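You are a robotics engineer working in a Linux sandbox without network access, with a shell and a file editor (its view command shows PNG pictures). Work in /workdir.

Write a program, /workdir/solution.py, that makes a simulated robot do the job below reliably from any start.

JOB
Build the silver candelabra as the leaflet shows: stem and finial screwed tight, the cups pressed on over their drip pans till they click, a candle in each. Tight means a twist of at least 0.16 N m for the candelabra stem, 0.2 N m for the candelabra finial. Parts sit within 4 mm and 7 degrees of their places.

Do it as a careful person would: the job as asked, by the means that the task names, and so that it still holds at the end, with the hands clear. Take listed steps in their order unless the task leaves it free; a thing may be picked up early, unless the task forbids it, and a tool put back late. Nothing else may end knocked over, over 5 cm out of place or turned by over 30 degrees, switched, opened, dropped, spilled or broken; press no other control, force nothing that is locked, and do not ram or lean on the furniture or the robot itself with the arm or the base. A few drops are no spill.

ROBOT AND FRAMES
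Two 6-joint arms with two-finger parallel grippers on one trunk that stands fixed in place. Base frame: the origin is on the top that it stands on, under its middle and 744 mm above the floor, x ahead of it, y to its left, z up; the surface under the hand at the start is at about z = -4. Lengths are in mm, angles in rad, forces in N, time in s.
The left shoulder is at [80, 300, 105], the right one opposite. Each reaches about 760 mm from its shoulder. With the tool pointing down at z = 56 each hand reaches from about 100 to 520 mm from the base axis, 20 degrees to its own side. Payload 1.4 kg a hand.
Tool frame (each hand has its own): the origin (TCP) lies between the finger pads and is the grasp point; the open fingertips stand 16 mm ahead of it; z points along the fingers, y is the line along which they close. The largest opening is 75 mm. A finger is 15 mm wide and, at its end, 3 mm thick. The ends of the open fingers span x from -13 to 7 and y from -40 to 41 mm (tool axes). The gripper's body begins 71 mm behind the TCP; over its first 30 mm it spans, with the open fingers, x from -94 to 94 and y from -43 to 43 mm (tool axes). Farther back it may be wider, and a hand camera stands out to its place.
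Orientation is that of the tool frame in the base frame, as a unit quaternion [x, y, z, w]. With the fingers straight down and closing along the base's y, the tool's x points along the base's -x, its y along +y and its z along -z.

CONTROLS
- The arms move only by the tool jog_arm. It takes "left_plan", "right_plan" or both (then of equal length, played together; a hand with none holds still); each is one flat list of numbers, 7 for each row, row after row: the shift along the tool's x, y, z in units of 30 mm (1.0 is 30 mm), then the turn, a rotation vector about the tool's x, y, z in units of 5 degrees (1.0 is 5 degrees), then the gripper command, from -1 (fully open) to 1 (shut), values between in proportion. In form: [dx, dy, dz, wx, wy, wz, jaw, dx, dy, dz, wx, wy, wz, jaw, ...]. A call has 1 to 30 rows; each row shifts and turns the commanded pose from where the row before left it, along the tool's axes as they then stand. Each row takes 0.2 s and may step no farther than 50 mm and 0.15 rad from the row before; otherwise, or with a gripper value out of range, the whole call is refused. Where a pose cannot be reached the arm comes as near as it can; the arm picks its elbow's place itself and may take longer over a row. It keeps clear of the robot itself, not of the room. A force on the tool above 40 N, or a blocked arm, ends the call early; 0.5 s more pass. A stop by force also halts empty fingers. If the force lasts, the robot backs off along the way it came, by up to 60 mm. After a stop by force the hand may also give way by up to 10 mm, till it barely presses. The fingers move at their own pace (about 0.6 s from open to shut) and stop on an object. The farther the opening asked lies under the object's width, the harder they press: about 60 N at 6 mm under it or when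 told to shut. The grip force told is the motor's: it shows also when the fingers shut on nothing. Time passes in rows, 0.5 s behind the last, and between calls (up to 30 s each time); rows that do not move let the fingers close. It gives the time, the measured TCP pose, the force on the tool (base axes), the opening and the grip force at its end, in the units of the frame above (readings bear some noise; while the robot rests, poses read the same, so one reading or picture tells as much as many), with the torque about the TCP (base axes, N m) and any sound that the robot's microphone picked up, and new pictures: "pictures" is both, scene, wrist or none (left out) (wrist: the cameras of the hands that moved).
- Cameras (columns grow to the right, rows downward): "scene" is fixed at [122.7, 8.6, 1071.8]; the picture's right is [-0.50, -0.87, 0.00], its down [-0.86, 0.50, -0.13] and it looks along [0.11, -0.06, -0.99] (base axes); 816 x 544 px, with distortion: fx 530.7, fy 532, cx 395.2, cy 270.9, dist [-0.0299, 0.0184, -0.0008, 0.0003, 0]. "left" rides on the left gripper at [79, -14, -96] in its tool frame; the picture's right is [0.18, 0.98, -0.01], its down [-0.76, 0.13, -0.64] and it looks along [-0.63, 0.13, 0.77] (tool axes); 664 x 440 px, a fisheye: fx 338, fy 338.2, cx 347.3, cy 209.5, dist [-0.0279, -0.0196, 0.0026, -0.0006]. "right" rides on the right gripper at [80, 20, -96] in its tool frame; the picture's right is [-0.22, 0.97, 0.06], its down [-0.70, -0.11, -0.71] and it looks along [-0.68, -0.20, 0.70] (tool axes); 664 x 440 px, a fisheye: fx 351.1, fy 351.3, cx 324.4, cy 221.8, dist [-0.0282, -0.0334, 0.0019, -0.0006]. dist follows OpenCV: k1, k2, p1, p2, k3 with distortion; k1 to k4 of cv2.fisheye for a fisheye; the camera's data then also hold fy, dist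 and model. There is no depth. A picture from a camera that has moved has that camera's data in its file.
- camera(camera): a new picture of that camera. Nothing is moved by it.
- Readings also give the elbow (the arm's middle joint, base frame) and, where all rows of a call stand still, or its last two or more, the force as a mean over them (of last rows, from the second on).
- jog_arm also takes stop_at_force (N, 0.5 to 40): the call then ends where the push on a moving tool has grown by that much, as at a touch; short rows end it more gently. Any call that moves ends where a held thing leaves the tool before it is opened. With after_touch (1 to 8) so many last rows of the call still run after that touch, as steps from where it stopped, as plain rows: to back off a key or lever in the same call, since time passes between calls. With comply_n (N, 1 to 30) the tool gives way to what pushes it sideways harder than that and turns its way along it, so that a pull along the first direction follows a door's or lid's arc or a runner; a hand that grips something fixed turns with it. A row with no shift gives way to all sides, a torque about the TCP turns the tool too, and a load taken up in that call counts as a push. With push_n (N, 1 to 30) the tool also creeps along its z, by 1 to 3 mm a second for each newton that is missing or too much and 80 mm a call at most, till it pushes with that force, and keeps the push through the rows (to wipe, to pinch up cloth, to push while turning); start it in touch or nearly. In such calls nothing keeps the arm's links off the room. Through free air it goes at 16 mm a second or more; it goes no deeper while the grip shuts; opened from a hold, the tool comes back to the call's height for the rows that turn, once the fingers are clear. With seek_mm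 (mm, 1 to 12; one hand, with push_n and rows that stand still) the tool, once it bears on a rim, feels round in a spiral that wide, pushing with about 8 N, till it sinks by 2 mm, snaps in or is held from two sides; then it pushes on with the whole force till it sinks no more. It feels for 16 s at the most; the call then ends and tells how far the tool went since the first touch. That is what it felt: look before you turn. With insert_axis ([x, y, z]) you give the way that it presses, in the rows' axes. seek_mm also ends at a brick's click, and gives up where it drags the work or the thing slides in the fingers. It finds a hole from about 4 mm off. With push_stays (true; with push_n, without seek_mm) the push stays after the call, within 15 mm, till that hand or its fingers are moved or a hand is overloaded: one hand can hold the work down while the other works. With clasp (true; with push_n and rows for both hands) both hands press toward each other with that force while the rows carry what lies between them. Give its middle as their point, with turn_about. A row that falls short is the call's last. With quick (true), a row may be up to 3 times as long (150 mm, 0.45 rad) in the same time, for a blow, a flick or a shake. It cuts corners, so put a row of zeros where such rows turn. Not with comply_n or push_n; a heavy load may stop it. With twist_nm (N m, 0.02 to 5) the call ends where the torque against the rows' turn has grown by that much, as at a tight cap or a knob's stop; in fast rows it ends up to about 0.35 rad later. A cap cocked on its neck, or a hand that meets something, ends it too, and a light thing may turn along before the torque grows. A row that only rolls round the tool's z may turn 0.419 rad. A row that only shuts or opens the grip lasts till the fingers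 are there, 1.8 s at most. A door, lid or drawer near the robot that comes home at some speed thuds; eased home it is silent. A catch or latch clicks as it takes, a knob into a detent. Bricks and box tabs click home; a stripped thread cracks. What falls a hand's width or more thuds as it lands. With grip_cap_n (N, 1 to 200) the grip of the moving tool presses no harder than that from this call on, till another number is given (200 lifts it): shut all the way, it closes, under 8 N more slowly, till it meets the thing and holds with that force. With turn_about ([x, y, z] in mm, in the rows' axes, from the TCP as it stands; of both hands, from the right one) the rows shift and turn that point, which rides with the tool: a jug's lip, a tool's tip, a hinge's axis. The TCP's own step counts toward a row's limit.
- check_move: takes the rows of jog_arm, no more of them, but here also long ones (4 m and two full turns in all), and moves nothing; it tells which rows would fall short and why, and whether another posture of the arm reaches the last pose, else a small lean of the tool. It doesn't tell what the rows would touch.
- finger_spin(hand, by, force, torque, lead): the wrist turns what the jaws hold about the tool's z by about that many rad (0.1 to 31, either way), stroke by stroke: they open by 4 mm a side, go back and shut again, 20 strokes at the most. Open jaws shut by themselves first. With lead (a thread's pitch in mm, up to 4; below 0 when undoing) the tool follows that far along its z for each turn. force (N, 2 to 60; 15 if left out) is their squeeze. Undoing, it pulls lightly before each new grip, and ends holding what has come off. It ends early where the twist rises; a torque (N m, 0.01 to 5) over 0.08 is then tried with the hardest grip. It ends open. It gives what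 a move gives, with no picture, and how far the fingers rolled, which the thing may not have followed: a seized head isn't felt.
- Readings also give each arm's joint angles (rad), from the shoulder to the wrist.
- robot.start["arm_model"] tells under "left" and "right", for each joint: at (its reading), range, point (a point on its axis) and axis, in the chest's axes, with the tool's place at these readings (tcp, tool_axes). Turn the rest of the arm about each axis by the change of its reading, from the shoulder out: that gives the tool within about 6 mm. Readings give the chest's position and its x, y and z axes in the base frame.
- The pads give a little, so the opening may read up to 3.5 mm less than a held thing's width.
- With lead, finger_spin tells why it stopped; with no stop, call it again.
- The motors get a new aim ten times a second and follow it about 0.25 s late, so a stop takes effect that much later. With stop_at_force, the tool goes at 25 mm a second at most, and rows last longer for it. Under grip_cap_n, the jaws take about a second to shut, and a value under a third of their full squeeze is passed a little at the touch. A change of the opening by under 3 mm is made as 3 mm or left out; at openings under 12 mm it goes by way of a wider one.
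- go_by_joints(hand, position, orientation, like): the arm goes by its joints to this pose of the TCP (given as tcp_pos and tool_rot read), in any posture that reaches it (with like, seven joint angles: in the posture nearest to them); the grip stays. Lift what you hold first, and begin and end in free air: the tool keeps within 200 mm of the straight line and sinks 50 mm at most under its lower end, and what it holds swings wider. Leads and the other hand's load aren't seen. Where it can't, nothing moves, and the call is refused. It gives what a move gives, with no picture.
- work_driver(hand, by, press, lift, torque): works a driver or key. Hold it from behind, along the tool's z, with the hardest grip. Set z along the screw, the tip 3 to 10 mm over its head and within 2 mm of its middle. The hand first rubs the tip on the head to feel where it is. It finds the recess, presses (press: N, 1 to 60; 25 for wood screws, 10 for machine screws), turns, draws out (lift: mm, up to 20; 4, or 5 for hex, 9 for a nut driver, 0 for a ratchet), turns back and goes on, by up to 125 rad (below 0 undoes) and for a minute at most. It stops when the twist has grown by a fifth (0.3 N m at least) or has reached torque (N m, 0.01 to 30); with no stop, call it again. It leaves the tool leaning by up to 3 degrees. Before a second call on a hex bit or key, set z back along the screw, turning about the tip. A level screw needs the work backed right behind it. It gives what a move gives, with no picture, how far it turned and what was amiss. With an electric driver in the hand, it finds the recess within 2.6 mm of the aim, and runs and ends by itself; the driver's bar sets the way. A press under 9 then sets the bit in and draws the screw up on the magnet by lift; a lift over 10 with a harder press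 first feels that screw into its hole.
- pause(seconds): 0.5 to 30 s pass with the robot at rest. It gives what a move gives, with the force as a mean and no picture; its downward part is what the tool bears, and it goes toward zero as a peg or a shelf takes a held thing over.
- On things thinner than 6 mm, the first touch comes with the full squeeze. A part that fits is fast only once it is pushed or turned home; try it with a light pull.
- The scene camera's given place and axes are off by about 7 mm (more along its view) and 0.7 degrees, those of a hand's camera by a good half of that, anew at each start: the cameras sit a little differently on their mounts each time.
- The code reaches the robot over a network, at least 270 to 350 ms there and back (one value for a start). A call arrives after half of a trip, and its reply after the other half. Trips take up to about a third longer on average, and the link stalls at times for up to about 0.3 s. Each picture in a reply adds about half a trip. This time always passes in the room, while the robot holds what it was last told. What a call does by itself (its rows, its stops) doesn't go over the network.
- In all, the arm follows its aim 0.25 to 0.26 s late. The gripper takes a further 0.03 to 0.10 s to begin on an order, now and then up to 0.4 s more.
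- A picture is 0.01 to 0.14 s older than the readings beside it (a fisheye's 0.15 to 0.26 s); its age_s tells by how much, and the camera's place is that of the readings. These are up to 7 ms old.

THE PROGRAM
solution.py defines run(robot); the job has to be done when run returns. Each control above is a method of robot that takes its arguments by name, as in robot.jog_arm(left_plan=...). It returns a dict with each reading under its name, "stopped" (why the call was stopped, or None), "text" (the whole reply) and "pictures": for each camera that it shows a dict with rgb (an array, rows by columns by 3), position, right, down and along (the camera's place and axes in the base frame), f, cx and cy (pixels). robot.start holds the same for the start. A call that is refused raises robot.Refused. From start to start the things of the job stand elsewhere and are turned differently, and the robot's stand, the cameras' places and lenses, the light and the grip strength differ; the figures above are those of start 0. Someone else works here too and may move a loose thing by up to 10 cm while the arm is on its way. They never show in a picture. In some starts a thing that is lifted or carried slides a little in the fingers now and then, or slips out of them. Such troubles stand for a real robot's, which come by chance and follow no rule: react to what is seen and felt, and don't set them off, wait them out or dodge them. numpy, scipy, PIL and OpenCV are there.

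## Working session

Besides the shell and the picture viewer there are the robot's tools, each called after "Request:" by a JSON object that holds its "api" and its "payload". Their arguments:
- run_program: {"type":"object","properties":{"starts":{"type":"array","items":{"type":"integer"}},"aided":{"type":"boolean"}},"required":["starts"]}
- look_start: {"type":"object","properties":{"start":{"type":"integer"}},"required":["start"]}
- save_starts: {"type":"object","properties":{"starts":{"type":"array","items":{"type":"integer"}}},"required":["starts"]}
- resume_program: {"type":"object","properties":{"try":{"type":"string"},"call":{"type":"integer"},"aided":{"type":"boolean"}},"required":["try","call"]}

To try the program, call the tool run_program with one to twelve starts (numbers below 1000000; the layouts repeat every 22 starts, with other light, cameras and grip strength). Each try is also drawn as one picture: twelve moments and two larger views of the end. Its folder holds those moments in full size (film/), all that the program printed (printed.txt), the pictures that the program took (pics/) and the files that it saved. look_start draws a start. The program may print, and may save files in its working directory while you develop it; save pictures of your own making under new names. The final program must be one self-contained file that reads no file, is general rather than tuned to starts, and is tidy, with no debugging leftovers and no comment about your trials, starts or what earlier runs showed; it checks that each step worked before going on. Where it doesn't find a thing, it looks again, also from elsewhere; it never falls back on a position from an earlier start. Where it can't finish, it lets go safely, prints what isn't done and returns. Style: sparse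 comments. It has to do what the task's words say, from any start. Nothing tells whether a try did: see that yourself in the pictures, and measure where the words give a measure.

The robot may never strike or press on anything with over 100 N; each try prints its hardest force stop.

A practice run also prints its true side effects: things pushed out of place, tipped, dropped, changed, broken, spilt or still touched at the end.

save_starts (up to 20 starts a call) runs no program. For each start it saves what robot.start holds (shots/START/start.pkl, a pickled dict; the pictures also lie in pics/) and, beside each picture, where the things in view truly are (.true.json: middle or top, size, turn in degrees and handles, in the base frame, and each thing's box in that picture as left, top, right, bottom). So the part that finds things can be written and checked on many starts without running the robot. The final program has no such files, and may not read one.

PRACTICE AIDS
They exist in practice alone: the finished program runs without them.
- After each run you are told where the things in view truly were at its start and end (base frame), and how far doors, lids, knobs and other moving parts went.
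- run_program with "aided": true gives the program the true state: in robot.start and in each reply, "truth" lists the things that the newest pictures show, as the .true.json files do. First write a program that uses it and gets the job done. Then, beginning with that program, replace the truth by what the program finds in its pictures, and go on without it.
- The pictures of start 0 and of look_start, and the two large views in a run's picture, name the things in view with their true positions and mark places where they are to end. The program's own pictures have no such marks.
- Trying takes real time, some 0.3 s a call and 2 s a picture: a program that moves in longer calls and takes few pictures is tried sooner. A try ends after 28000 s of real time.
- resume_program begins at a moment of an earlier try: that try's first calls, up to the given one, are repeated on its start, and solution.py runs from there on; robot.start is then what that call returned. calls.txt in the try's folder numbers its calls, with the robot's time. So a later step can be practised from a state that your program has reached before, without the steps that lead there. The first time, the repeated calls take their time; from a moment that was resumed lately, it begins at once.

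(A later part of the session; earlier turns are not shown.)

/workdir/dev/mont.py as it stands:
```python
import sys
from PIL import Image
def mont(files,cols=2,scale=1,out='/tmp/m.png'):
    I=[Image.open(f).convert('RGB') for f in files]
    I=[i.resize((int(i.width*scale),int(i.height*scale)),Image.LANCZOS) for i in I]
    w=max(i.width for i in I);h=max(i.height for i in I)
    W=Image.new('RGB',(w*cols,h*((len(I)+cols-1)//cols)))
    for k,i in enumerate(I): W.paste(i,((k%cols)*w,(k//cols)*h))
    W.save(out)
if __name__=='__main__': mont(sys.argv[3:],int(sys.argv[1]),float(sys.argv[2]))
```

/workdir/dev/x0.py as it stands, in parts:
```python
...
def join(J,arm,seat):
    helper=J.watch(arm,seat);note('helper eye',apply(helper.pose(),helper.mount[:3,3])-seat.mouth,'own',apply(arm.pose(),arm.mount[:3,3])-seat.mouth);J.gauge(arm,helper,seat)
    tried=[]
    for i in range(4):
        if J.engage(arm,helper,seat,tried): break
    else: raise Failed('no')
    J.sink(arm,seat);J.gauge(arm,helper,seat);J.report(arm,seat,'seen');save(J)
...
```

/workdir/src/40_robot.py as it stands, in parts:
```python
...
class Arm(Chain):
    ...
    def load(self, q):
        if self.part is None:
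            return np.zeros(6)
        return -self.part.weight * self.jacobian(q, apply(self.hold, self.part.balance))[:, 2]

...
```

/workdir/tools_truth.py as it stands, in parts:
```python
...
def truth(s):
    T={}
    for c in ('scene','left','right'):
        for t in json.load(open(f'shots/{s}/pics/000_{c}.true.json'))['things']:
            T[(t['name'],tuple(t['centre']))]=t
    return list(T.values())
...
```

```bash
cd /workdir && cat dev/x0.py dev/mock.py dev/lib.py
```

```text
def setup(robot):
    robot=Spy(robot);robot.start['pictures']=pickle.load(open('/workdir/shots/0/start.pkl','rb'))['pictures'];J=Hands(robot);Spy.n=88
    S=pickle.load(open('/workdir/shots/0/start.pkl','rb'));P0=pickle.load(open('/workdir/dev/P0.pkl','rb'));log=pickle.load(open('/workdir/runs/012_start0/log.pkl','rb'))
    for a,o,t,r in zip(J.arms,([.9,-.17,-.2,-1.15,1.03,.83],[-.4,-.2,.2,-.2,.65,2.63]),([2.4,-1,-6.9],[2.5,-.7,-2.2]),([-.42,-.3,0],[-.22,.26,.06])):
        M=inv(a.forward(np.delete(S[a.name+'_joint angles'],2)))@View(S['pictures'][a.name]).pose
        a.mount=frame(rotation(np.array(r)*DEG)@M[:3,:3],M[:3,3]+t);a.offset=np.array(o)*DEG;a.aim=[e['qc'] for e in log if e['h']==a.name][-1];a.jaw=a.opening
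    F=frame(p=[422.6,-21,-4]);P=J.room.parts
    P+=[Part('foot',F),Part('stem',shifted(F,34*UP))]+[Part(k,T) for k in ('hub','finial','arm','pan','cup','candle') for T in P0[k]]
    P+=[Part('pan',frame(p=p)) for p in ([222,-206,12],[463,-199,12])]+[Part('candle',frame(p=p)) for p in ([224,-329,4],[387,-353,4],[467,-351,4])]
    for c,az in (([184,-121,9],-122),):
        R=about(2,az*DEG)@about(1,77*DEG);P.append(Part('cup',frame(R,c-R@SHAPES['cup'].centre)))
    X,Y=np.meshgrid(*[Room.CORNER[i]+8*np.arange(Room.SIZE[i])+4 for i in (0,1)],indexing='ij')
    J.room.set_map(-4,8*((X>192)&(X<510)&((abs(Y+270)<110)|(abs(Y-240)<105))),np.clip((X-505)*2.5,0,300)*(abs(Y)<215))
    return J
def choose(J,part,seat,mouth,arms=None):
    o=[]
    for a in arms or J.arms:
        A=hold_costs(J.room,a,part,part.pose,40);B=hold_costs(J.room,a,part,seat,mouth+20,np.isfinite(A.min(1)));c=A.min(1)+B.min(1)+GRASPS[part.kind].cost;k=c.argmin()
        o.append((c[k],a,(k,A[k].argmin()),(k,B[k].argmin())));note(part.kind,a.name,'pick %.1f both %.1f'%(A.min(),c[k]),k,(seat@GRASPS[part.kind].poses[k,B[k].argmin()])[:3,[0,2]].T.ravel())
    return min(o,key=lambda t:t[0])[1:]
def aligned(arm,seat):
    p=arm.pose()@arm.hold
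    if arm.part.kind in('arm','hub'): return seat
    return frame(between(p[:3,2],seat[:3,2])@p[:3,:3],seat[:3,3])
def refit(J,view,group,free):
    B=group[0].pose;T,s=fit([view],[(p.shape,inv(B)@p.pose) for p in group],B,free,J.neighbours(*group))
    for p in group: p.pose=T@inv(B)@p.pose
def bring(J,part,host,rel,mouth,group,arms=None):
    arm,g,h=choose(J,part,host.pose@rel,mouth,arms);J.park([a for a in J.arms if a is not arm][0]);J.pick(arm,part,g);state(arm,'picked');G=GRASPS[part.kind].poses
    arm.hold=arm.hold@G[g]@inv(G[h]);J.move(arm,arm.inverse(shifted(host.pose@rel,(mouth+20)*UP)@inv(arm.hold)))
    v=J.look(arm);J.find_hold(arm,v);refit(J,v,group,freedom([2,2,1.5],0));save(J);return arm
def insert(J,arm,host,rel,mouth,group,miss=(0,0,0),push=2,see=True):
    tipp=(0,0,-18.5) if arm.part.kind=='arm' else (0,0,0)
    for k in range(2 if see else 1):
        seat=aligned(arm,host.pose@rel);tip=apply(arm.hold,tipp);j=arm.jacobian(arm.joints(),tip)[1];dq=-6/j[2]
        goal=shifted(seat@frame(p=mouth*UP),miss)@inv(arm.hold);q=arm.inverse(goal);q[1]-=dq;goal=arm.forward(q)
        if not k: arm.follow(arm.line(goal,5))
        n=Spy.n;arm.trim(goal,tip);note('trim',Spy.n-n,apply(arm.pose(),tip)-apply(goal,tip))
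        if see and not k: v=J.look(arm);J.find_hold(arm,v,.5);refit(J,v,group,freedom([1.5,1.5,1],0));say(arm.part.kind,host.kind)
    where=lambda:apply(inv(seat),apply(arm.pose(),tip))-tipp
    def rep(t): note('  ',t,where(),'tilt',rotvec((arm.pose()@arm.hold)[:3,:3]@seat[:3,:3].T)/DEG,'F',arm.force)
    q=arm.joints();arm.drive=np.array([0,1.,0,0,0,0]);d=(where()[2]-mouth+4)/6*dq
    arm.send([arm.aim_for(q+np.eye(6)[1]*d*t,arm.drive) for t in (.25,.5,.75,1)],1);rep('shoulder')
    r=0
    for i in range(12):
        z=where()[2]
        if z<-3: break
        t=np.linspace(0,1,4 if not r else 15)[1:];lat=r*np.c_[np.cos(t*4*np.pi),np.sin(t*4*np.pi),0*t]*np.minimum(1,np.minimum(4*t,7*(1-t)))[:,None]
        arm.follow(list(arm.inverse(shifted(seat,miss)@frame(p=(z-(5*t if not r else 1+0*t))[:,None]*UP+lat)@inv(arm.hold))),push,tip,rest=1);rep('r%.1f'%r)
        if where()[2]>z-1.5:
            if where()[2]<1.5 or r>5: break
            r+=2
        else: r=0
def screw(J,part,host,n=22,arms=None):
    G=GRASPS[part.kind];best=(-99,);A=np.arange(-180,180,5)*DEG
    for a in arms or J.arms:
        az=heading(part.pose[:3,3]-a.base)
        for k in range(len(G.cost)):
            T=frame(about(2,A+az),part.pose[:3,3])@G.poses[k,0];Q=a.inverse(T);ok=strain(Q)<.6
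            if not ok.any(): continue
            ok[ok]=J.room.clearance(a,Q[ok],G.width[k]+14)>1
            lab,m=ndimage.label(ok)
            for i in range(1,m+1):
                ix=np.nonzero(lab==i)[0];sc=min(len(ix),36)-4*G.cost[k]
                if sc>best[0]: best=(sc,a,k,ix,A+az)
    _,a,k,ix,A=best;ix=ix[max(0,(len(ix)-36)//2):][:36];A=A[ix][::-1];note('screw',a.name,k,(A[0]-A[-1])/DEG)
    J.park([b for b in J.arms if b is not a][0]);tool=lambda t,z=0:frame(about(2,t),part.pose[:3,3]+np.multiply.outer(z,UP))@G.poses[k,0]
    a.jaw=G.width[k]+14;mid=A.mean();J.move(a,a.inverse(tool(mid)@BACK));v=J.look(a)
    part.pose,s=fit([v],part.shape,part.pose,freedom(1.5,0),J.neighbours(part));say(part.kind)
    a.follow(a.line(tool(mid),10),rest=0);at=mid;hard=0
    for i in range(n):
        a.follow(a.rows_through(a.inverse(tool(np.linspace(at,A[0],8)))),rest=0);a.settle();back=a.torque[2];p0=apply(a.pose(),apply(inv(tool(A[0])),part.pose[:3,3]+40*UP))-part.pose[:3,3]
        a.grip(0,200)
        if a.opening<5: break
        z=-(A[0]-A)/(2*np.pi)*1.25
        try: a.follow(a.rows_through(a.inverse(tool(A,z))),1.5,rest=0,twist_nm=.25)
        except Failed:
            state(a,'stop');c=apply(a.pose(),apply(inv(G.poses[k,0]),40*UP));T=a.pose()
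            for d in (3,6):
                a.follow([a.inverse(turned(T,about(2,-t*DEG),c)) for t in (d-2,d-1,d)]);state(a,'more')
            a.drive*=0;a.send([a.reading]);a.grip(G.width[k]+20);a.settle();at=A[np.argmin(norm(a.inverse(tool(A))-a.joints()))];break
        tq=a.torque[2]
        note(' stroke',i,'back %.2f tq %.2f'%(back,tq),p0,apply(a.pose(),apply(inv(tool(A[0])),part.pose[:3,3]+40*UP))-part.pose[:3,3],a.force,a.opening)
        a.grip(G.width[k]+14);at=A[-1];hard+=tq>.25
        if hard>2: break
    a.follow(a.rows_through(a.inverse(tool(np.linspace(at,mid,8)))),rest=0);a.follow(a.line(a.pose()@BACK,10));v=J.look(a);refit(J,v,J.room.parts[:4],freedom([5,5,.5],[0,0,10]));say(part.kind,'foot','hub');save(J)
def fetch(J,part,seat,arms=None):
    for a in J.arms: a.next_postures=[]
    arm,g,h=choose(J,part,seat.pose,seat.depth,arms);J.park(J.other(arm));J.pick(arm,part,g);state(arm,'picked');G=GRASPS[part.kind].poses
    arm.hold=arm.hold@G[g]@inv(G[h]);J.move(arm,arm.inverse(seat.above()@inv(arm.hold)));save(J);return arm
def join(J,arm,seat):
    helper=J.watch(arm,seat);note('helper eye',apply(helper.pose(),helper.mount[:3,3])-seat.mouth,'own',apply(arm.pose(),arm.mount[:3,3])-seat.mouth);J.gauge(arm,helper,seat)
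    tried=[]
    for i in range(4):
        if J.engage(arm,helper,seat,tried): break
    else: raise Failed('no')
    J.sink(arm,seat);J.gauge(arm,helper,seat);J.report(arm,seat,'seen');save(J)
def leave(J,arm,seat):
    part=arm.part;J.release(arm);V=[J.look(arm),J.look(J.other(arm))];J.shift_built(J.locate(V[:1],seat,freedom(1.5,0),[part.body])[0])
    V[1].pose=inv(J.locate(V[1:],seat,freedom(4,.3),[part.body])[0])@V[1].pose
    part.pose=fit(V,part.shape,seat.pose,freedom([1,1,3],2),J.neighbours(part))[0];part.placed=True;save(J)
    for t in Spy.truth:
        if t['centre'][2]>100 and t['name'][-3:] not in('ial','tem'): note('   T',t['name'],t['centre'],t['yaw'],t['tilt'])
import sys,os,pickle,io,contextlib,numpy as np,shutil
G={};exec(compile(open('/workdir/solution.py').read(),'/workdir/solution.py','exec'),G)
class M:
    class Refused(Exception): pass
    def __init__(s):
        S=pickle.load(open('/workdir/shots/0/start.pkl','rb'));s.c={h:G['Chain'](h) for h in G['SIDE']};s.start=s.r=S
        if len(sys.argv)==3: S.update(pickle.load(open(f'/workdir/runs/{sys.argv[1]}/log.pkl','rb'))[int(sys.argv[2])-1])
        if len(sys.argv)==2:
            for a in pickle.load(open(f'/workdir/runs/{sys.argv[1]}','rb'))['arms']: S[a['name']+'_joint angles']=np.insert(a['aim'],2,0)
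        for k in ('pics','h','qc','jaw'): S.pop(k,0)
    def jog_arm(s,**k):
        for h,c in s.c.items():
            T=c.forward(np.array(s.r[h+'_joint angles'])[[0,1,3,4,5,6]])
            for r in np.reshape(k.get(h+'_plan',[]),(-1,7)):
                assert np.linalg.norm(r[:3])<=5/3 and (np.linalg.norm(r[3:6])<=1.718 or np.abs(r[:5]).max()<1e-9),r
                T=T@G['frame'](G['rotation'](r[3:6]*np.radians(5)),r[:3]*30);s.r[h+'_opening']=max(20,37.5*(1-r[6]));s.r['time']+=.2
            s.r[h+'_joint angles']=np.insert(c.inverse(T),2,0)
        s.r['time']+=.85;return dict(s.r)
    def __getattr__(s,n): return lambda **k:dict(s.r)
G['_fit']=lambda v,g,p,*a,**k:(p,.5);_e=G['Fitter'].engage;G['Fitter'].engage=lambda *a:_e(*a) or True
shutil.rmtree('/tmp/mock',ignore_errors=True);os.makedirs('/tmp/mock');os.chdir('/tmp/mock')
G['run'](M());print('mock ok')
import sys,pickle,time,glob,os
for f in sorted(glob.glob('/workdir/src/*.py')): exec(compile(open(f).read(),f,'exec'))
np.set_printoptions(precision=2,suppress=True,linewidth=170)
_h=open('/workdir/dev/hook.py').read();exec(_h[_h.index('def overlay'):_h.index('class Spy')])
def paste(rows,out='/tmp/m.png'):
    R=[np.hstack([np.pad(i,((0,max(j.shape[0] for j in r)-i.shape[0]),(0,0),(0,0))) for i in r]) for r in rows if r]
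    cv2.imwrite(out,np.vstack([np.pad(i,((0,0),(0,max(j.shape[1] for j in R)-i.shape[1]),(0,0))) for i in R]))
def sends(run):
    o=[];f=open(glob.glob(f'/workdir/runs/{run}*/sends.pkl')[0],'rb')
    while f.peek(1): o.append(pickle.load(f))
    return o
def loadview(path):
    d=pickle.load(open(path,'rb'));p=dict(d['pic']);p['rgb']=cv2.imdecode(p['rgb'],1)[...,::-1];v=View(p);v.d=d
    if d.get('tool') is not None:
        v.pose=d['tool']@d['mount'];v.clutter=hand_bodies(d['tool'],d['opening'])
        if 'q2' in d:
            o=Chain([h for h in SIDE if h!=d['arm']][0]);v.clutter+=hand_bodies(o.forward(d['q2']),d['o2'])+[(Balls(*arm_balls(o,d['q2'])),np.eye(4))]
    return v
def V(run,n): return loadview(glob.glob('/workdir/runs/%03d*/v%04d.pkl'%(run,n))[0])
```

Request:
{"api": "resume_program", "payload": {"try": "021_start0", "call": 375, "aided": true}}

```text
start 0: the program crashed; ended at 935 s after 27 calls; force stops 0; side effects: candelabra candle is still touched; picture: runs/022_start0/film.png
truly, at the start (base frame, mm): candelabra foot middle [420.0, -33.0, 19.0], turned -105.0 degrees; candelabra hub middle [129.0, -17.0, 7.0], turned -159.0 degrees; candelabra arm middle [308.0, 127.0, 9.0], turned 5.0 degrees; drip pan middle [222.0, -205.0, 17.0], turned 53.0 degrees; red candle middle [224.0, -328.0, 51.0], turned 178.0 degrees; candelabra arm middle [220.0, 199.0, 11.0], turned -106.0 degrees; drip pan middle [302.0, -203.0, 17.0], turned 6.0 degrees; red candle middle [307.0, -355.0, 51.0], turned -177.0 degrees; candelabra arm middle [297.0, 265.0, 15.0], turned -109.0 degrees; drip pan middle [382.0, -200.0, 17.0], turned -7.0 degrees; red candle middle [387.0, -352.0, 51.0], turned 108.0 degrees; candelabra arm middle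 [617.0, 263.0, 5.0], turned -153.0 degrees; drip pan middle [462.0, -197.0, 17.0], turned 87.0 degrees; red candle middle [467.0, -349.0, 51.0], turned -44.0 degrees; candelabra stem middle [441.0, 84.0, 11.0], turned -153.0 degrees; candelabra finial middle [156.0, 282.0, 9.0], turned 59.0 degrees
truly, at the end (base frame, mm): candelabra foot middle [420.0, -18.0, 19.0], turned -106.0 degrees; candelabra hub middle [420.0, -18.0, 126.0], turned 79.0 degrees; candelabra arm middle [431.0, 42.0, 146.0], turned 79.0 degrees; drip pan middle [222.0, -205.0, 17.0], turned 53.0 degrees; red candle middle [224.0, -328.0, 51.0], turned 178.0 degrees; candelabra arm middle [217.0, 199.0, 9.0], turned -108.0 degrees; drip pan middle [437.0, 78.0, 164.0], turned 40.0 degrees; red candle middle [308.0, -355.0, 95.0], turned -177.0 degrees; candelabra arm middle [299.0, 266.0, 16.0], turned -111.0 degrees; drip pan middle [382.0, -200.0, 17.0], turned -7.0 degrees; red candle middle [387.0, -352.0, 51.0], turned 108.0 degrees; candelabra arm middle [617.0, 263.0, 5.0], turned -153.0 degrees; drip pan middle [462.0, -197.0, 17.0], turned 87.0 degrees; red candle middle [467.0, -349.0, 51.0], turned -44.0 degrees; candelabra stem middle [420.0, -18.0, 89.0], turned 64.0 degrees; candelabra finial middle [420.0, -18.0, 171.0], turned 136.0 degrees
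solution.py:790: RuntimeWarning: invalid value encountered in cast
  at = ((P - [*self.CORNER, self.table]) / self.CELL).astype(int)
Traceback (most recent call last):
  File "solution.py", line 1316, in run
    p=[p for p in P if p.kind=='candle'][0];s=Seat('candle',cup);a=fetch(J,p,s);join(J,a,s);leave(J,a,s)
                                                                   ~~~~~^^^^^^^
  File "solution.py", line 1293, in fetch
    arm.hold=arm.hold@G[g]@inv(G[h]);J.move(arm,arm.inverse(seat.above()@inv(arm.hold)));save(J);return arm
                                     ~~~~~~^^^^^^^^^^^^^^^^^^^^^^^^^^^^^^^^^^^^^^^^^^^^^
  File "solution.py", line 935, in move
    arm.follow(arm.rows_through(self.room.route(arm, q, tried)), rest=0)
                                ~~~~~~~~~~~~~~~^^^^^^^^^^^^^^^
  File "solution.py", line 845, in route
    best = (shortfall([start, goal]) if not tried else np.inf, [start, goal])
            ~~~~~~~~~^^^^^^^^^^^^^^^
  File "solution.py", line 840, in shortfall
    Q = np.vstack([np.linspace(a, b, int(np.abs((a - b) * [2, 2, 2, 1, 1, 1]).max() / 0.08) + 2)
                                     ~~~^^^^^^^^^^^^^^^^^^^^^^^^^^^^^^^^^^^^^^^^^^^^^^^^^^^
ValueError: cannot convert float NaN to integer
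```

```bash
cd /workdir && grep -v "fit[12] host" runs/022_start0/log.txt | cut -c1-170 | head -50; ls runs/022_start0/*.jpg
```

```text
377 t886   fit1 cup 0.29 [-2.9 -2.1  1.5] [-5.1  0.6 -1.5]
378 t888   fit2 cup 0.25 [2.8 1.4 1. ] [ 4.3 -1.1 -0.5]
379 t889   fit1 cup 0.26 [-0.7 -2.9 -0.8] [-3.7  1.7 -1. ]
380 t891   fit2 cup 0.21 [-1.3  3.2  0.3] [ 1.1 -1.6  1.3]
380 t891    seen [ 4.3  0.9 -2.8] tilt [-4.4 12.6 -2.8] F [-0.9 -1.6  5.4]
380 t891    T drip pan [222.0, -205.0, 17.0] 53.0 0
380 t891    T drip pan [438.0, 77.0, 163.0] 39.0 3
380 t891    T drip pan [382.0, -200.0, 17.0] -7.0 0
380 t891    T drip pan [462.0, -197.0, 17.0] 87.0 0
381 t893    push 0 o26.6 [ 4.3  1.5 -1.8] tilt [-4.4 12.6 -2.7] F [ 0.4 -1.1  3.7]
382 t895    push 5 o26.6 [ 4.9  2.2 -2. ] tilt [-4.5 12.6 -2.6] F [0.9 0.3 5.5]
383 t897    push 9 o26.6 [ 4.7  1.7 -5. ] tilt [-4.4 12.8 -2.6] F [1.1 0.7 9. ]
384 t899    push 13 o26.6 [ 3.7  2.5 -8.6] tilt [-4.1 13.2 -2.5] F [ 0.1 -0.1 12.4]
385 t901    push 17 o26.6 [  3.6   2.3 -10.6] tilt [-4.2 13.3 -2.5] F [ 0.3  0.3 16.4]
386 t903 !! {'heard': 'snap'}
386 t903    push 21 o26.6 [  1.8   3.4 -15.5] tilt [-2.7 13.8 -3.1] F [ 0.2  1.1 19.4]
388 t906   fit1 cup 0.34 [1.9 3.6 1.7] [ 7.6 -3.7  1.5]
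389 t908   fit2 cup 0.20 [0.5 1.7 0.5] [ 0.8 -2.3 -0.2]
389 t908    seen [14.7 -4.1 -2.8] tilt [-7.2  2.4 -1.8] F [ 0.4 -1.4  3.6]
394 t915   fit2 cup 0.29 [-0.2  1.5 -2.8] [-0.9 -3.5  0.6]
394 t915    T candelabra hub [420.0, -18.0, 126.0] 79.0 0
394 t915    T candelabra arm [431.0, 42.0, 146.0] 79.0 3
394 t915    T drip pan [437.0, 77.0, 164.0] 40.0 3
394 t915 candle left pick 0.4 both 1.6 12 [-0.2  0.3 -0.9  0.5 -0.8 -0.4]
394 t915 candle right pick 0.0 both 0.8 6 [-0.6 -0.2 -0.8  0.8  0.2 -0.6]
399 t926   fit1 candle 0.65 [ 2.  -2.6 -0.1] [-0.5 -0.4  0.1]
403 t935   fit1 candle 0.75 [-1.1 -0.6  0.5] [ 2.2 -2.8  0.1]
403 t935 r picked [ 298.9 -361.6  110.5] lag [ 0.1 -0.3 -1.2  0.6 -0.4 -0.1] F [-0.3 -0.7 -2.4] [-6 -5  3] o 19.6
runs/022_start0/f0377_cup.jpg
runs/022_start0/f0377_host.jpg
runs/022_start0/f0378_cup.jpg
runs/022_start0/f0378_host.jpg
runs/022_start0/f0379_cup.jpg
runs/022_start0/f0379_host.jpg
runs/022_start0/f0380_cup.jpg
runs/022_start0/f0380_host.jpg
runs/022_start0/f0388_cup.jpg
runs/022_start0/f0388_host.jpg
runs/022_start0/f0389_cup.jpg
runs/022_start0/f0389_host.jpg
runs/022_start0/f0393_cup.jpg
runs/022_start0/f0393_host.jpg
runs/022_start0/f0394_cup.jpg
runs/022_start0/f0394_host.jpg
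runs/022_start0/f0399_candle.jpg
runs/022_start0/f0403_candle.jpg
```

```bash
cd /workdir && python3 dev/mont.py 4 1 runs/022_start0/f03{79,80,88,89,93,94}_cup.jpg runs/022_start0/f0399_candle.jpg runs/022_start0/f0403_candle.jpg
```

```text
(no output)
```

View /tmp/m.png

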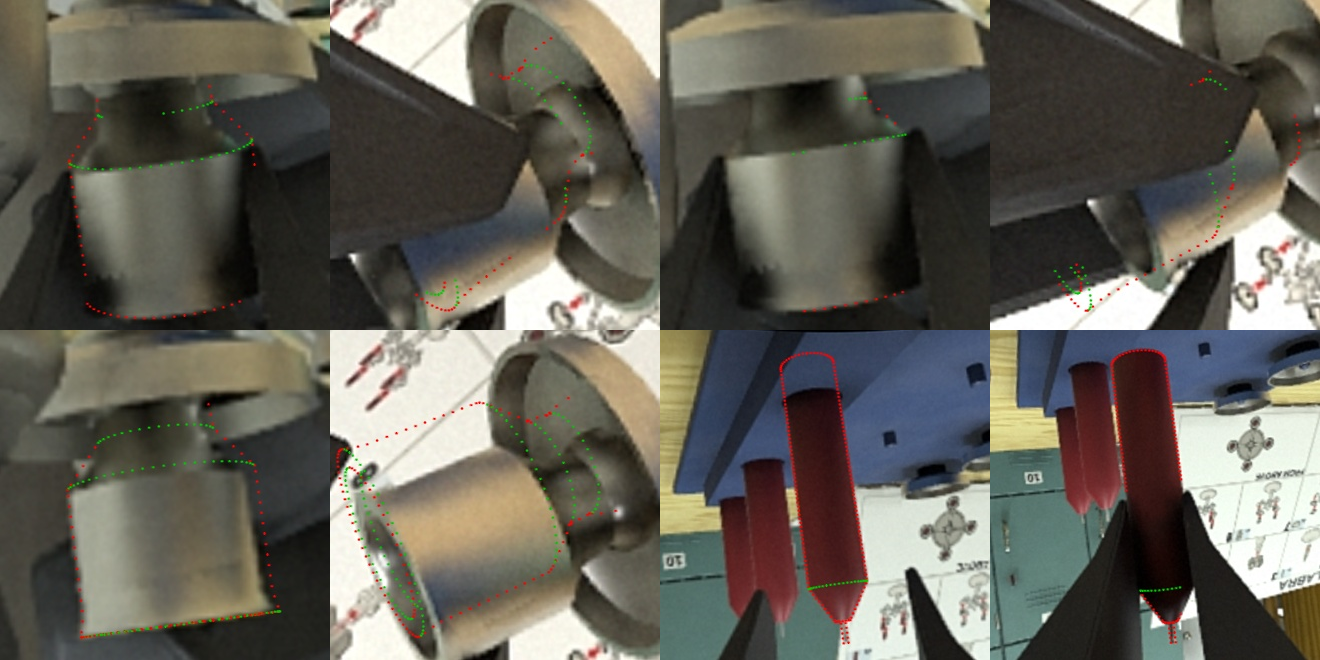

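```bash
cd /workdir && grep "fit[12] host" runs/022_start0/log.txt | cut -c1-120 | head -30; python3 dev/mont.py 4 1 runs/022_start0/f03{77,78,79,80,88,89,93,94}_host.jpg
```

```text
377 t886   fit1 host 0.34 [-2.4 -7.1  0.1] [0. 0. 0.]
378 t888   fit1 host 0.11 [-1.   9.  -0.8] [-0.1  0.   0. ]
378 t888   fit2 host 0.19 [-0.3 -0.   0.1] [0.3 0.  1.1]
378 t888   fit1 host 0.12 [-0.5  0.2  0.2] [-0.2 -0.   0.1]
378 t888   fit2 host 0.20 [ 0.2 -0.  -0. ] [-0.  -0.1 -0.3]
379 t889   fit1 host 0.33 [-0.  -0.4  0.1] [0. 0. 0.]
380 t891   fit1 host 0.08 [ 1.3  1.1 -3.2] [ 0. -0.  0.]
380 t891   fit2 host 0.18 [-0.1 -0.   0. ] [ 0.1 -0.1  0.1]
380 t891   fit1 host 0.09 [-0.2  0.1 -0.2] [-0.1  0.1  0.1]
380 t891   fit2 host 0.18 [ 0.1  0.1 -0. ] [-0.   0.1  0. ]
388 t906   fit1 host 0.15 [-4.2  1.6 -0.1] [0. 0. 0.]
389 t908   fit1 host 0.10 [ 0.7 -0.6  6.5] [-0.   0.1  0. ]
389 t908   fit2 host 0.11 [-0.  -0.1 -0.1] [-0.1 -0.2  0.1]
389 t908   fit1 host 0.08 [ 0.1 -0.2 -0.1] [ 0.   0.1 -0.1]
389 t908   fit2 host 0.11 [0. 0. 0.] [-0.  -0.1  0.1]
394 t915   fit1 host 0.30 [2.5 0.2 2.8] [0. 0. 0.]
394 t915   fit1 host 0.11 [-3.3  7.8 -2.5] [-0.2 -0.1 -0.1]
```

View /tmp/m.png

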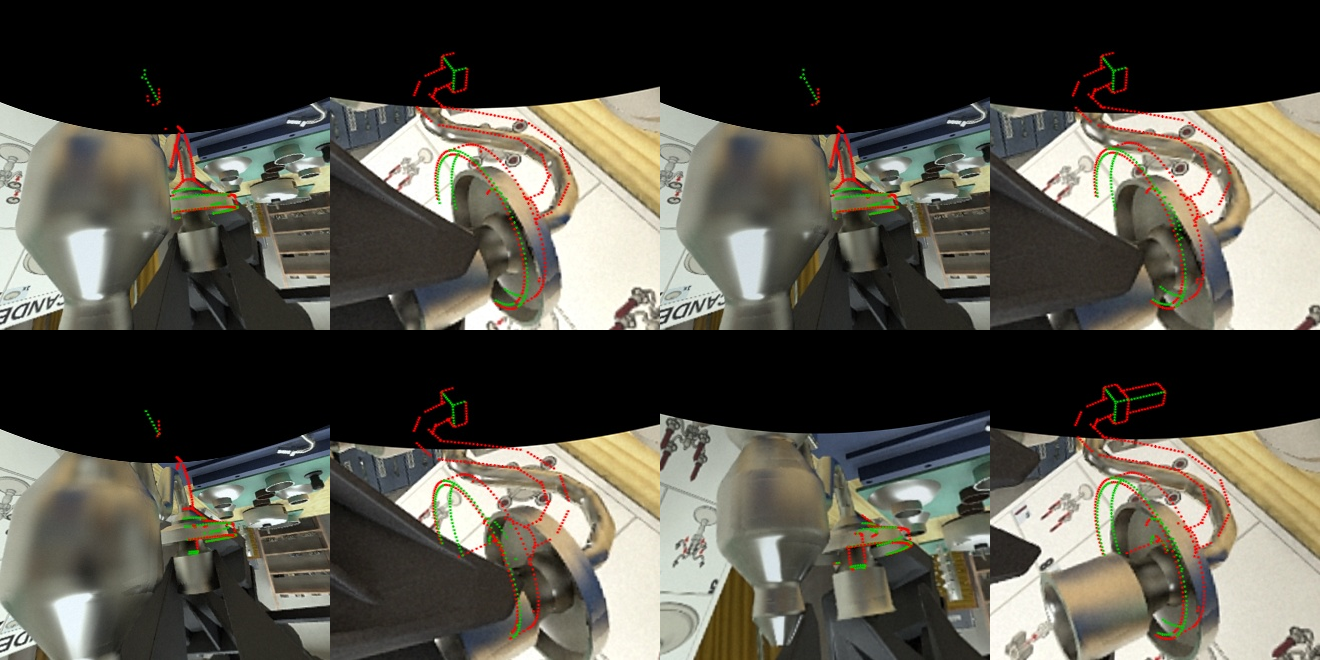

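```bash
cd /workdir
cat tools_truth.py | head -30; python3 - <<'E'
import tools_truth as t
for s in range(22):
    T=t.truth(s)
    f=lambda n:' '.join('(%d,%d)'%(x['centre'][0],x['centre'][1]) for x in T if x['name'].endswith(n))
    print(s,'foot',f('abra foot'),'stem',f('abra stem'),'hub',f('hub'),'fin',f('finial'),'arms',f('abra arm'),'cup',f(' cup'))
E
```

```text
import json,pickle,numpy as np
def truth(s):
    T={}
    for c in ('scene','left','right'):
        for t in json.load(open(f'shots/{s}/pics/000_{c}.true.json'))['things']:
            T[(t['name'],tuple(t['centre']))]=t
    return list(T.values())
if __name__=='__main__':
    names={}
    for s in range(24):
        d=pickle.load(open(f'shots/{s}/start.pkl','rb'))
        T=truth(s)
        for t in T: names.setdefault(t['name'],set()).add(tuple(t['size']))
        o=[]
        for n in ('foot','stem','hub','finial','arm'):
            o.append(n[:3]+':'+' '.join('%d,%d/%d'%(t['centre'][0],t['centre'][1],t['tilt']) for t in T if t['name'].endswith(n)))
        print(s,[int(v) for v in d['right_tcp_pos']],[t['foot_top_z'][0] for t in T if t['name'].endswith('foot')],' '.join(o))
    print(names)
0 foot (420,-33) stem (441,84) hub (129,-17) fin (156,282) arms (308,127) (220,199) (297,265) (617,263) cup 
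1 foot (430,-404) stem (547,-389) hub (616,-614) fin (493,-240) arms (167,-298) (201,-391) (459,-272) (675,-751) cup 
2 foot (341,-127) stem (174,-152) hub (148,60) fin (414,155) arms (277,154) (533,193) (352,106) (474,171) cup 
3 foot (268,-2) stem (604,303) hub (216,180) fin (465,-110) arms (243,272) (570,180) (504,21) (436,183) cup 
4 foot (329,-80) stem (460,-127) hub (118,-22) fin (465,-26) arms (451,211) (346,176) (209,236) (468,84) cup 
5 foot (156,-107) stem (342,-20) hub (426,-157) fin (256,18) arms (159,211) (289,171) (481,284) (423,-34) cup 
6 foot (407,-270) stem (313,-146) hub (302,-60) fin (223,53) arms (246,-169) (175,-143) (140,74) (506,54) cup 
7 foot (317,-166) stem (329,-14) hub (175,-256) fin (158,-20) arms (117,-82) (487,-66) (198,150) (500,206) cup 
8 foot (350,-130) stem (216,-127) hub (382,79) fin (427,-64) arms (257,-59) (303,161) (168,121) (525,135) cup 
9 foot (236,-341) stem (547,-22) hub (162,181) fin (450,-324) arms (166,45) (339,-87) (395,0) (473,-220) cup 
10 foot (224,-158) stem (386,48) hub (287,38) fin (411,-43) arms (350,165) (114,-42) (141,139) (478,192) cup 
11 foot (370,-104) stem (501,16) hub (253,-135) fin (293,352) arms (174,59) (554,165) (204,197) (420,70) cup 
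12 foot (358,-257) stem (383,30) hub (380,-75) fin (110,41) arms (203,191) (249,-93) (293,-42) (321,50) cup 
13 foot (391,-292) stem (509,-182) hub (233,-159) fin (167,-258) arms (176,-91) (560,109) (417,-103) (334,57) cup 
14 foot (368,77) stem (342,221) hub (589,394) fin (291,194) arms (277,271) (163,291) (183,516) (400,355) cup 
15 foot (368,-191) stem (88,89) hub (402,-33) fin (561,121) arms (235,160) (212,21) (439,167) (435,207) cup 
16 foot (359,-339) stem (238,-235) hub (315,-124) fin (324,-31) arms (150,-180) (113,-45) (488,-126) (432,-246) cup 
17 foot (323,-294) stem (452,24) hub (487,-45) fin (181,-58) arms (332,22) (347,-120) (180,70) (461,-133) cup 
18 foot (271,-206) stem (295,-70) hub (432,-155) fin (528,93) arms (169,-32) (327,50) (458,104) (411,-52) cup 
19 foot (345,-202) stem (526,81) hub (281,221) fin (490,150) arms (122,20) (243,43) (465,-17) (216,-86) cup 
20 foot (259,-392) stem (490,-343) hub (163,-239) fin (332,-507) arms (554,-644) (548,-276) (569,-35) (675,-641) cup 
21 foot (380,-223) stem (493,7) hub (299,-28) fin (276,-372) arms (70,-116) (479,70) (160,-32) (314,36) cup 
```

```bash
cd /workdir && cat dev/cal.py dev/ba.py
```

```text
import time
from ba import *
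D=np.radians(1)
def finger_mask(v):
    m=np.ones(v.img.shape[:2],np.uint8)
    if v.h=='scene': return m
    w=v.e[v.h+'_opening']/2
    for s in (-1,1):
        P=np.array([[x,s*(w+y),z] for x,y,z in [(10,-5,21),(10,9,21),(-12,-5,21),(-12,9,21),(12,-5,-72),(12,36,-60),(-90,-5,-62),(-90,36,-62)]])
        P=np.concatenate([P[:,None]*t+P[None]*(1-t) for t in (.25,.5)]).reshape(-1,3)
        cv2.fillConvexPoly(m,cv2.convexHull(v.pix((P-v.mp)@v.mR).astype(np.int32)),0)
    m[335:,100:580]=0
    return m
def prep(v):
    if v.h!='scene':
        p,R=pose(v.e,v.h);v.q=ik(v.h,p,R);v.mp=R.T@(v.p-p);v.mR=R.T@v.R;v.g=grav(v.h,v.q)
        v.lag=(v.e['qc']-v.q)/D if v.e['h']==v.h else np.zeros(6)
    v.p0,v.R0=v.p,v.R
    im=v.img.astype(np.float32);L=np.log(cv2.GaussianBlur(im,(0,0),1.5)+8)
    v.ok=finger_mask(v)&(cv2.erode(v.img.max(-1),np.ones((5,5)))>6)
    warm=L[...,2]-L[...,0]
    v.wood=cv2.erode(((warm>0.1)&(L[...,2]>4.5)).astype(np.uint8)&v.ok,np.ones((5,5)))
    v.layers=np.dstack([np.log(im[...,0]+.5*im[...,1]+12),v.ok,v.wood]).astype(np.float32)
def flat(v,z,res,wood):
    xs=np.arange(-60,720,8.);ys=np.arange(-860,700,8.)
    X=(np.stack(np.broadcast_arrays(xs[:,None],ys[None,:],z),-1)-v.p)@v.R;n=np.linalg.norm(X,axis=-1)
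    good=((X[...,2]/n>0.45)&((v.p[2]-z)/n>0.45)).astype(np.float32)
    uv=cv2.resize(np.dstack([v.pix(X),good]).astype(np.float32),None,fx=8/res,fy=8/res,interpolation=cv2.INTER_LINEAR)
    src=v.layers if v.h=='scene' else cv2.GaussianBlur(v.layers,(0,0),res*.55)
    o=cv2.remap(src,uv[...,0],uv[...,1],cv2.INTER_LINEAR);m=((o[...,2 if wood else 1]>.98)&(uv[...,2]>.99)).astype(np.float32)
    g=o[...,0]*m;B=lambda a,s:cv2.GaussianBlur(a,(0,0),s)
    hp=(B(g,.8)/(B(m,.8)+1e-6)-B(g,4)/(B(m,4)+1e-6))*m
    hp/=np.sqrt(B(hp*hp,4)/(B(m,4)+1e-6)+1e-4)
    return hp,m
def match(A,B,res,half,rad):
    (a,ma),(b,mb)=A,B;k=2*half+1
    both=cv2.blur(ma*mb,(k,k));e=half+rad;out=[]
    I,J=np.nonzero(both[e:-e:half+2,e:-e:half+2]>.8);sel=np.random.default_rng(0).permutation(len(I))[:80]
    for i,j in zip(I[sel]*(half+2)+e,J[sel]*(half+2)+e):
        c=cv2.matchTemplate(b[i-e:i+e+1,j-e:j+e+1],a[i-half:i+half+1,j-half:j+half+1],cv2.TM_CCORR_NORMED)
        _,top,_,(y,x)=cv2.minMaxLoc(c)
        if top<.55 or not(0<x<2*rad and 0<y<2*rad): continue
        c=c[x-1:x+2,y-1:y+2].astype(float);xy=(c[2,2]+c[0,0]-c[0,2]-c[2,0])/4
        H=-np.array([[c[0,1]+c[2,1]-2*top,xy],[xy,c[1,0]+c[1,2]-2*top]]);g=np.array([c[2,1]-c[0,1],c[1,2]-c[1,0]])/2
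        w,U=np.linalg.eigh(H);w=np.maximum(w,.005);d=np.clip(U@(U.T@g/w),-1,1)+[x-rad,y-rad]
        pa=(np.array([i,j])+.5)*res+[-64,-864]
        out.append((pa,pa+d*res,(U*np.sqrt(np.maximum(w-.02,.001)*2/(1.05-top))).T/res))
    return [np.array(x) for x in zip(*out)]
def solve2(V,M,f,sig,x,it):
    n=len(V)
    for sc in it:
        P,z=f(x);G=np.zeros((6*n,len(x)))
        for a in range(len(x)):
            y=x.copy();y[a]+=sig[a]*1e-3
            Q,z1=f(y,a)
            for i,pr in enumerate(Q):
                if pr is None: continue
                Dm=pr[1]@P[i][1].T
                G[6*i:6*i+6,a]=np.r_[pr[0]-P[i][0]-[0,0,z1-z],Dm[2,1],Dm[0,2],Dm[1,0]]/(sig[a]*1e-3)
        H=np.zeros((6*n,6*n));g=np.zeros(6*n);rs=resid(V,M,P,z);al=[]
        for (i,j,da,db,S),r in zip(M,rs):
            J=np.concatenate([jac(*P[i],da,z),-jac(*P[j],db,z)],-1)
            J[:,:,2]-=r*.5/(P[i][0][2]-z);J[:,:,8]-=r*.5/(P[j][0][2]-z)
            J=S@J;r=(S@r[...,None])[...,0];W=1/(1+(r**2).sum(1)/sc**2)**2;al.append(np.c_[r,r[:,1]/np.linalg.norm(S[:,1],axis=1)])
            ix=np.r_[6*i:6*i+6,6*j:6*j+6];Jw=(J*W[:,None,None]).reshape(-1,12);H[np.ix_(ix,ix)]+=Jw.T@J.reshape(-1,12);g[ix]+=Jw.T@r.ravel()
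        A=G.T@H@G+np.diag(1/sig**2);x=x-np.linalg.solve(A,G.T@g+x/sig**2)
    al=np.concatenate(al);print('n',len(al),'res',np.median(np.abs(al),0))
    return x,np.sqrt(np.diag(np.linalg.inv(A)))
def calibrate(V,zsig=6,z0=-5,free=.15):
    for v in V: prep(v)
    N=55
    def f(x,a=None):
        o=[]
        for i,v in enumerate(V):
            if a is not None and a>=N and (a-N)//6!=i: o.append(None);continue
            if v.h=='scene': o.append((v.p0+x[48:51],Ro.from_rotvec(x[51:54]*D).as_matrix()@v.R0));continue
            y=x[:24] if v.h=='left' else x[24:48]
            p,R=fk(v.h,v.q+D*(y[:6]+y[12:18]*v.g+y[18:24]*v.lag+x[N+6*i:N+6+6*i]))
            o.append((p+R@(v.mp+y[6:9]),R@Ro.from_rotvec(y[9:12]*D).as_matrix()@v.mR))
        return o,z0+x[54]
    s=[1,1,1,2.5,2.5,2.5]+[2.5]*3+[.3]*3+[1e-4,.1,.2,1,1,2]+[.4]*6
    sig=np.array(s+s+[5,5,8,.5,.5,.5,zsig]+[free]*6*len(V));x=np.zeros(len(sig))
    for res,wood,half,rad,it in ((4,False,10,10,(20,10,5,3,2)),(2,True,12,5,(10,5,3,2)),(1,True,14,3,(5,3,2,2))):
        t=time.time();z=z0+x[54];F=[flat(v,z,res,wood) for v in V];k=int(8/res);S=np.array([m[::k,::k].ravel() for _,m in F]);O=S@S.T;M=[]
        np.fill_diagonal(O,0);pairs=set()
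        for i in range(len(V)):
            c=[j for j in np.argsort(-O[i]) if O[i,j]>100];c=c[:3]+c[3::max(1,len(c)//5)]
            pairs|={(min(i,j),max(i,j)) for j in c}
        for i,j in pairs:
            if V[i].h==V[j].h=='scene': continue
            m=match(F[i],F[j],res,half,rad)
            if m and len(m[0])>4:
                d=[(np.c_[p,np.full(len(p),z)]-v.p)@v.R for p,v in ((m[0],V[i]),(m[1],V[j]))];M.append((i,j,*d,m[2]))
        x,sd=solve2(V,M,f,sig,x,it)
        for v,(p,R) in zip(V,f(x)[0]): v.p,v.R=p,R
        print('t %.1f'%(time.time()-t),len(M))
    print('L',x[:24]);print('R',x[24:48]);print('sd',sd[24:48]);print('S',x[48:55],sd[48:55])
    e=x[N:].reshape(-1,6)
    for h in SG:
        I=[i for i,v in enumerate(V) if v.h==h and v.e['h']==h];print(h,e[I].std(0),sd[N:].reshape(-1,6)[I].mean(0))
    return x
if __name__=='__main__':
    d=sys.argv[1];V=[v for v in load(d) if int(v.file[2:5])>=int(sys.argv[2])]
    x=calibrate(V);pickle.dump((x,{v.file:(v.p,v.R) for v in V}),open(d+'/cal.pkl','wb'))
import sys,pickle;sys.path.insert(0,'/workdir/dev')
from sfm import *
def frames(h,q):
    sg=SG[h];B=rz(sg*q[0]);a1=q[1];a2=a1+q[2]-np.pi/2;a3=a2+q[3]-np.pi/2
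    b=np.array([60,-300*sg,105.]);s=b+B@[20,0,0];e=s+B@ry(a1)@[0,0,264];w=e+B@ry(a2)@[245,0,60];W=w+B@ry(a3)@[0,0,-74]
    p,R=fk(h,q);n=B[:,1]
    return [b,s,e,w,W,W],[np.array([0,0,sg]),n,n,n,-sg*(B@ry(a3))[:,0],sg*R[:,2]],p,R
def grav(h,q):
    P,A,p,R=frames(h,q);C=[P[0],(P[1]+P[2])/2,(P[2]+P[3])/2,(P[3]+P[4])/2,P[4]+R@[0,0,10],P[4]+R@[20,0,80]];m=[0,1.47,.98,.47,.4,.7]
    return np.array([sum(np.cross(C[k]-P[i],[0,0,-9.81e-3*m[k]])@A[i] for k in range(i,6)) for i in range(6)])
def resid(V,M,poses,z):
    out=[]
    for i,j,da,db,w in M:
        X=[]
        for (p,R),d in ((poses[i],da),(poses[j],db)):
            d=d@R.T;X.append(p[:2]+d[:,:2]*((z-p[2])/d[:,2])[:,None])
        out.append(X[0]-X[1])
    return out
def jac(p,R,d,z):
    d=d@R.T;t=(z-p[2])/d[:,2];r=d*t[:,None];n=len(d)
    Pm=np.zeros((n,2,3));Pm[:,0,0]=Pm[:,1,1]=1;Pm[:,:,2]=-d[:,:2]/d[:,2:]
    return np.concatenate([Pm,np.cross(r[:,None,:],Pm)],-1)
def solve(V,M,f,sig,z,it=8):
    x=np.zeros(len(sig));n=len(V)
    for k in range(it):
        P=f(x);G=np.zeros((6*n,len(x)))
        for a in range(len(x)):
            y=x.copy();y[a]+=sig[a]*1e-3
            Q=f(y,a)
            for i,pr in enumerate(Q):
                if pr is None: continue
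                D=pr[1]@P[i][1].T
                G[6*i:6*i+6,a]=np.r_[pr[0]-P[i][0],D[2,1],D[0,2],D[1,0]]/(sig[a]*1e-3)
        H=np.zeros((6*n,6*n));g=np.zeros(6*n);rs=resid(V,M,P,z);sc=max(0.7,20/3**k)
        for (i,j,da,db,w),r in zip(M,rs):
            J=np.concatenate([jac(*P[i],da,z),-jac(*P[j],db,z)],-1);W=w/(1+(r**2).sum(1)/sc**2)
            J[:,:,2]-=r*.5/(P[i][0][2]-z);J[:,:,8]-=r*.5/(P[j][0][2]-z)
            ix=np.r_[6*i:6*i+6,6*j:6*j+6];H[np.ix_(ix,ix)]+=np.einsum('n,nai,naj->ij',W,J,J);g[ix]+=np.einsum('n,nai,na->i',W,J,r)
        A=G.T@H@G+np.diag(1/sig**2);x-=np.linalg.solve(A,G.T@g+x/sig**2)
    r=np.linalg.norm(np.concatenate(resid(V,M,f(x),z)),axis=1)
    print('res med %.3f p90 %.3f'%(np.median(r),np.percentile(r,90)))
    return x,np.sqrt(np.diag(np.linalg.inv(A)))
if __name__=='__main__':
    d=sys.argv[1];z=float(sys.argv[2]);V=load(d)
    M=[(i,j,V[i].local(a),V[j].local(b),1. if 'scene' in (V[i].h,V[j].h) else 2.) for i,j,a,b in pickle.load(open(d+'/M.pkl','rb')) if not V[i].h==V[j].h=='scene']
    for v in V:
        if v.h!='scene':
            p,R=pose(v.e,v.h);v.q=ik(v.h,p,R);v.mp=R.T@(v.p-p);v.mR=R.T@v.R;v.g=grav(v.h,v.q)
    D=np.radians(1)
    for mode in 'ABC':
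        def f(x,a=None):
            o=[]
            for i,v in enumerate(V):
                if a is not None and a>=42 and (a-42)//6!=i: o.append(None);continue
                if v.h=='scene': o.append((v.p+x[36:39],Ro.from_rotvec(x[39:42]*D).as_matrix()@v.R));continue
                y=x[:18] if v.h=='left' else x[18:36]
                p,R=fk(v.h,v.q+D*(y[:6]+y[12:18]*v.g+(x[42+6*i:48+6*i] if mode=='C' else 0)))
                o.append((p+R@(v.mp+y[6:9]),R@Ro.from_rotvec(y[9:12]*D).as_matrix()@v.mR))
            return o
        s=[1.5]*6+[2.5]*3+[.3]*3+([1e-4]*6 if mode=='A' else [1e-4,.2,.2,2,2,5])
        sig=np.array(s+s+[5,5,8,.5,.5,.5]+([.3]*6*len(V) if mode=='C' else []))
        x,sd=solve(V,M,f,sig,z)
        print(mode,'L',x[:18]);print('  R',x[18:36],'S',x[36:42])
    print('sd',sd[18:36])
    e=x[42:].reshape(-1,6)
    for h in SG:
        I=[i for i,v in enumerate(V) if v.h==h and v.e['h']==h];print(h,e[I].std(0),sd[42:].reshape(-1,6)[I].mean(0))
        S=np.array([np.sign(V[i].e['qc']-V[i].q) for i in I]);print(' dir',(S*e[I]).mean(0))
    pickle.dump((x,f(x)),open(d+'/ba.pkl','wb'))
```

```bash
cd /workdir && python3 dev/mont.py 2 1 shots/{1,5,9,16}/pics/000_scene.png; python3 - <<'E'
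import pickle,numpy as np
for s in range(22):
    d=pickle.load(open(f'shots/{s}/start.pkl','rb'));p=d['pictures']['scene']
    print(s,np.round(d['left_tcp_pos']),np.round(d['right_tcp_pos']),np.round(p['position']),np.round(p['along'],2),round(p['f']),p['rgb'].shape[:2],d['pictures']['left']['rgb'].shape[:2],round(d['pictures']['left']['f']))
E
```

```text
0 [397. 294. 117.] [ 397. -294.  124.] [ 123.    9. 1072.] [ 0.11 -0.06 -0.99] 531 (544, 816) (440, 664) 338
1 [398. 293. 116.] [ 158. -539.  124.] [  43. -294. 1226.] [ 0.24  0.06 -0.97] 621 (544, 816) (440, 664) 331
2 [397. 294. 117.] [ 398. -294.  125.] [ -321. -1368.  1081.] [ 0.38  0.72 -0.59] 674 (544, 816) (440, 664) 308
3 [398. 294. 117.] [ 398. -293.  124.] [  67.   50. 1133.] [ 0.19 -0.14 -0.97] 663 (544, 816) (440, 664) 321
4 [397. 294. 117.] [ 397. -295.  124.] [ 106.  136. 1021.] [ 0.08 -0.21 -0.97] 462 (544, 816) (440, 664) 347
5 [398. 294. 118.] [ 162. -537.  125.] [  22. -422. 1394.] [ 0.23  0.22 -0.95] 647 (544, 816) (440, 664) 347
6 [397. 294. 116.] [ 159. -539.  124.] [  73.   35. 1083.] [ 0.19 -0.23 -0.96] 479 (544, 816) (440, 664) 327
7 [397. 294. 116.] [ 398. -294.  124.] [  79. -339. 1147.] [ 0.13  0.11 -0.98] 506 (544, 816) (440, 664) 338
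8 [397. 294. 107.] [ 397. -294.  124.] [-180.   94. 1406.] [ 0.26 -0.14 -0.96] 694 (544, 816) (440, 664) 327
9 [397. 294. 109.] [ 398. -294.  124.] [ -12. -250. 1159.] [ 0.16 -0.   -0.99] 574 (544, 816) (440, 664) 306
10 [398. 294. 117.] [ 398. -294.  124.] [-240.  899. 1447.] [ 0.3  -0.58 -0.76] 701 (544, 816) (440, 664) 334
11 [397. 293. 118.] [ 397. -294.  125.] [  74.  -90. 1104.] [ 0.16 -0.01 -0.99] 588 (544, 816) (440, 664) 322
12 [396. 295. 117.] [ 159. -539.  124.] [  25. -605. 1380.] [ 0.21  0.24 -0.95] 651 (544, 816) (440, 664) 344
13 [397. 294. 118.] [ 159. -539.  124.] [  36.   86. 1097.] [ 0.21 -0.3  -0.93] 606 (544, 816) (440, 664) 330
14 [398. 295. 118.] [ 398. -294.  125.] [ -85.  -35. 1079.] [ 0.23  0.17 -0.96] 523 (544, 816) (440, 664) 314
15 [397. 294. 117.] [ 158. -539.  124.] [  72.  140. 1030.] [ 0.18 -0.31 -0.93] 545 (544, 816) (440, 664) 330
16 [397. 294. 118.] [ 398. -295.  125.] [ -10. -187. 1133.] [ 0.22 -0.02 -0.98] 639 (544, 816) (440, 664) 306
17 [397. 295. 118.] [ 158. -539.  125.] [  64. -513. 1078.] [ 0.16  0.26 -0.95] 462 (544, 816) (440, 664) 330
18 [397. 294. 117.] [ 159. -539.  125.] [  39. -137. 1130.] [ 0.26 -0.11 -0.96] 587 (544, 816) (440, 664) 312
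19 [397. 294. 117.] [ 159. -539.  125.] [  13. -210. 1114.] [ 0.17 -0.01 -0.99] 596 (544, 816) (440, 664) 358
20 [398. 294. 116.] [ 158. -538.  124.] [   5. -430. 1156.] [ 0.3   0.12 -0.94] 617 (544, 816) (440, 664) 339
21 [398. 294. 124.] [ 158. -539.  126.] [  15.   41. 1142.] [ 0.22 -0.25 -0.94] 564 (544, 816) (440, 664) 315
```

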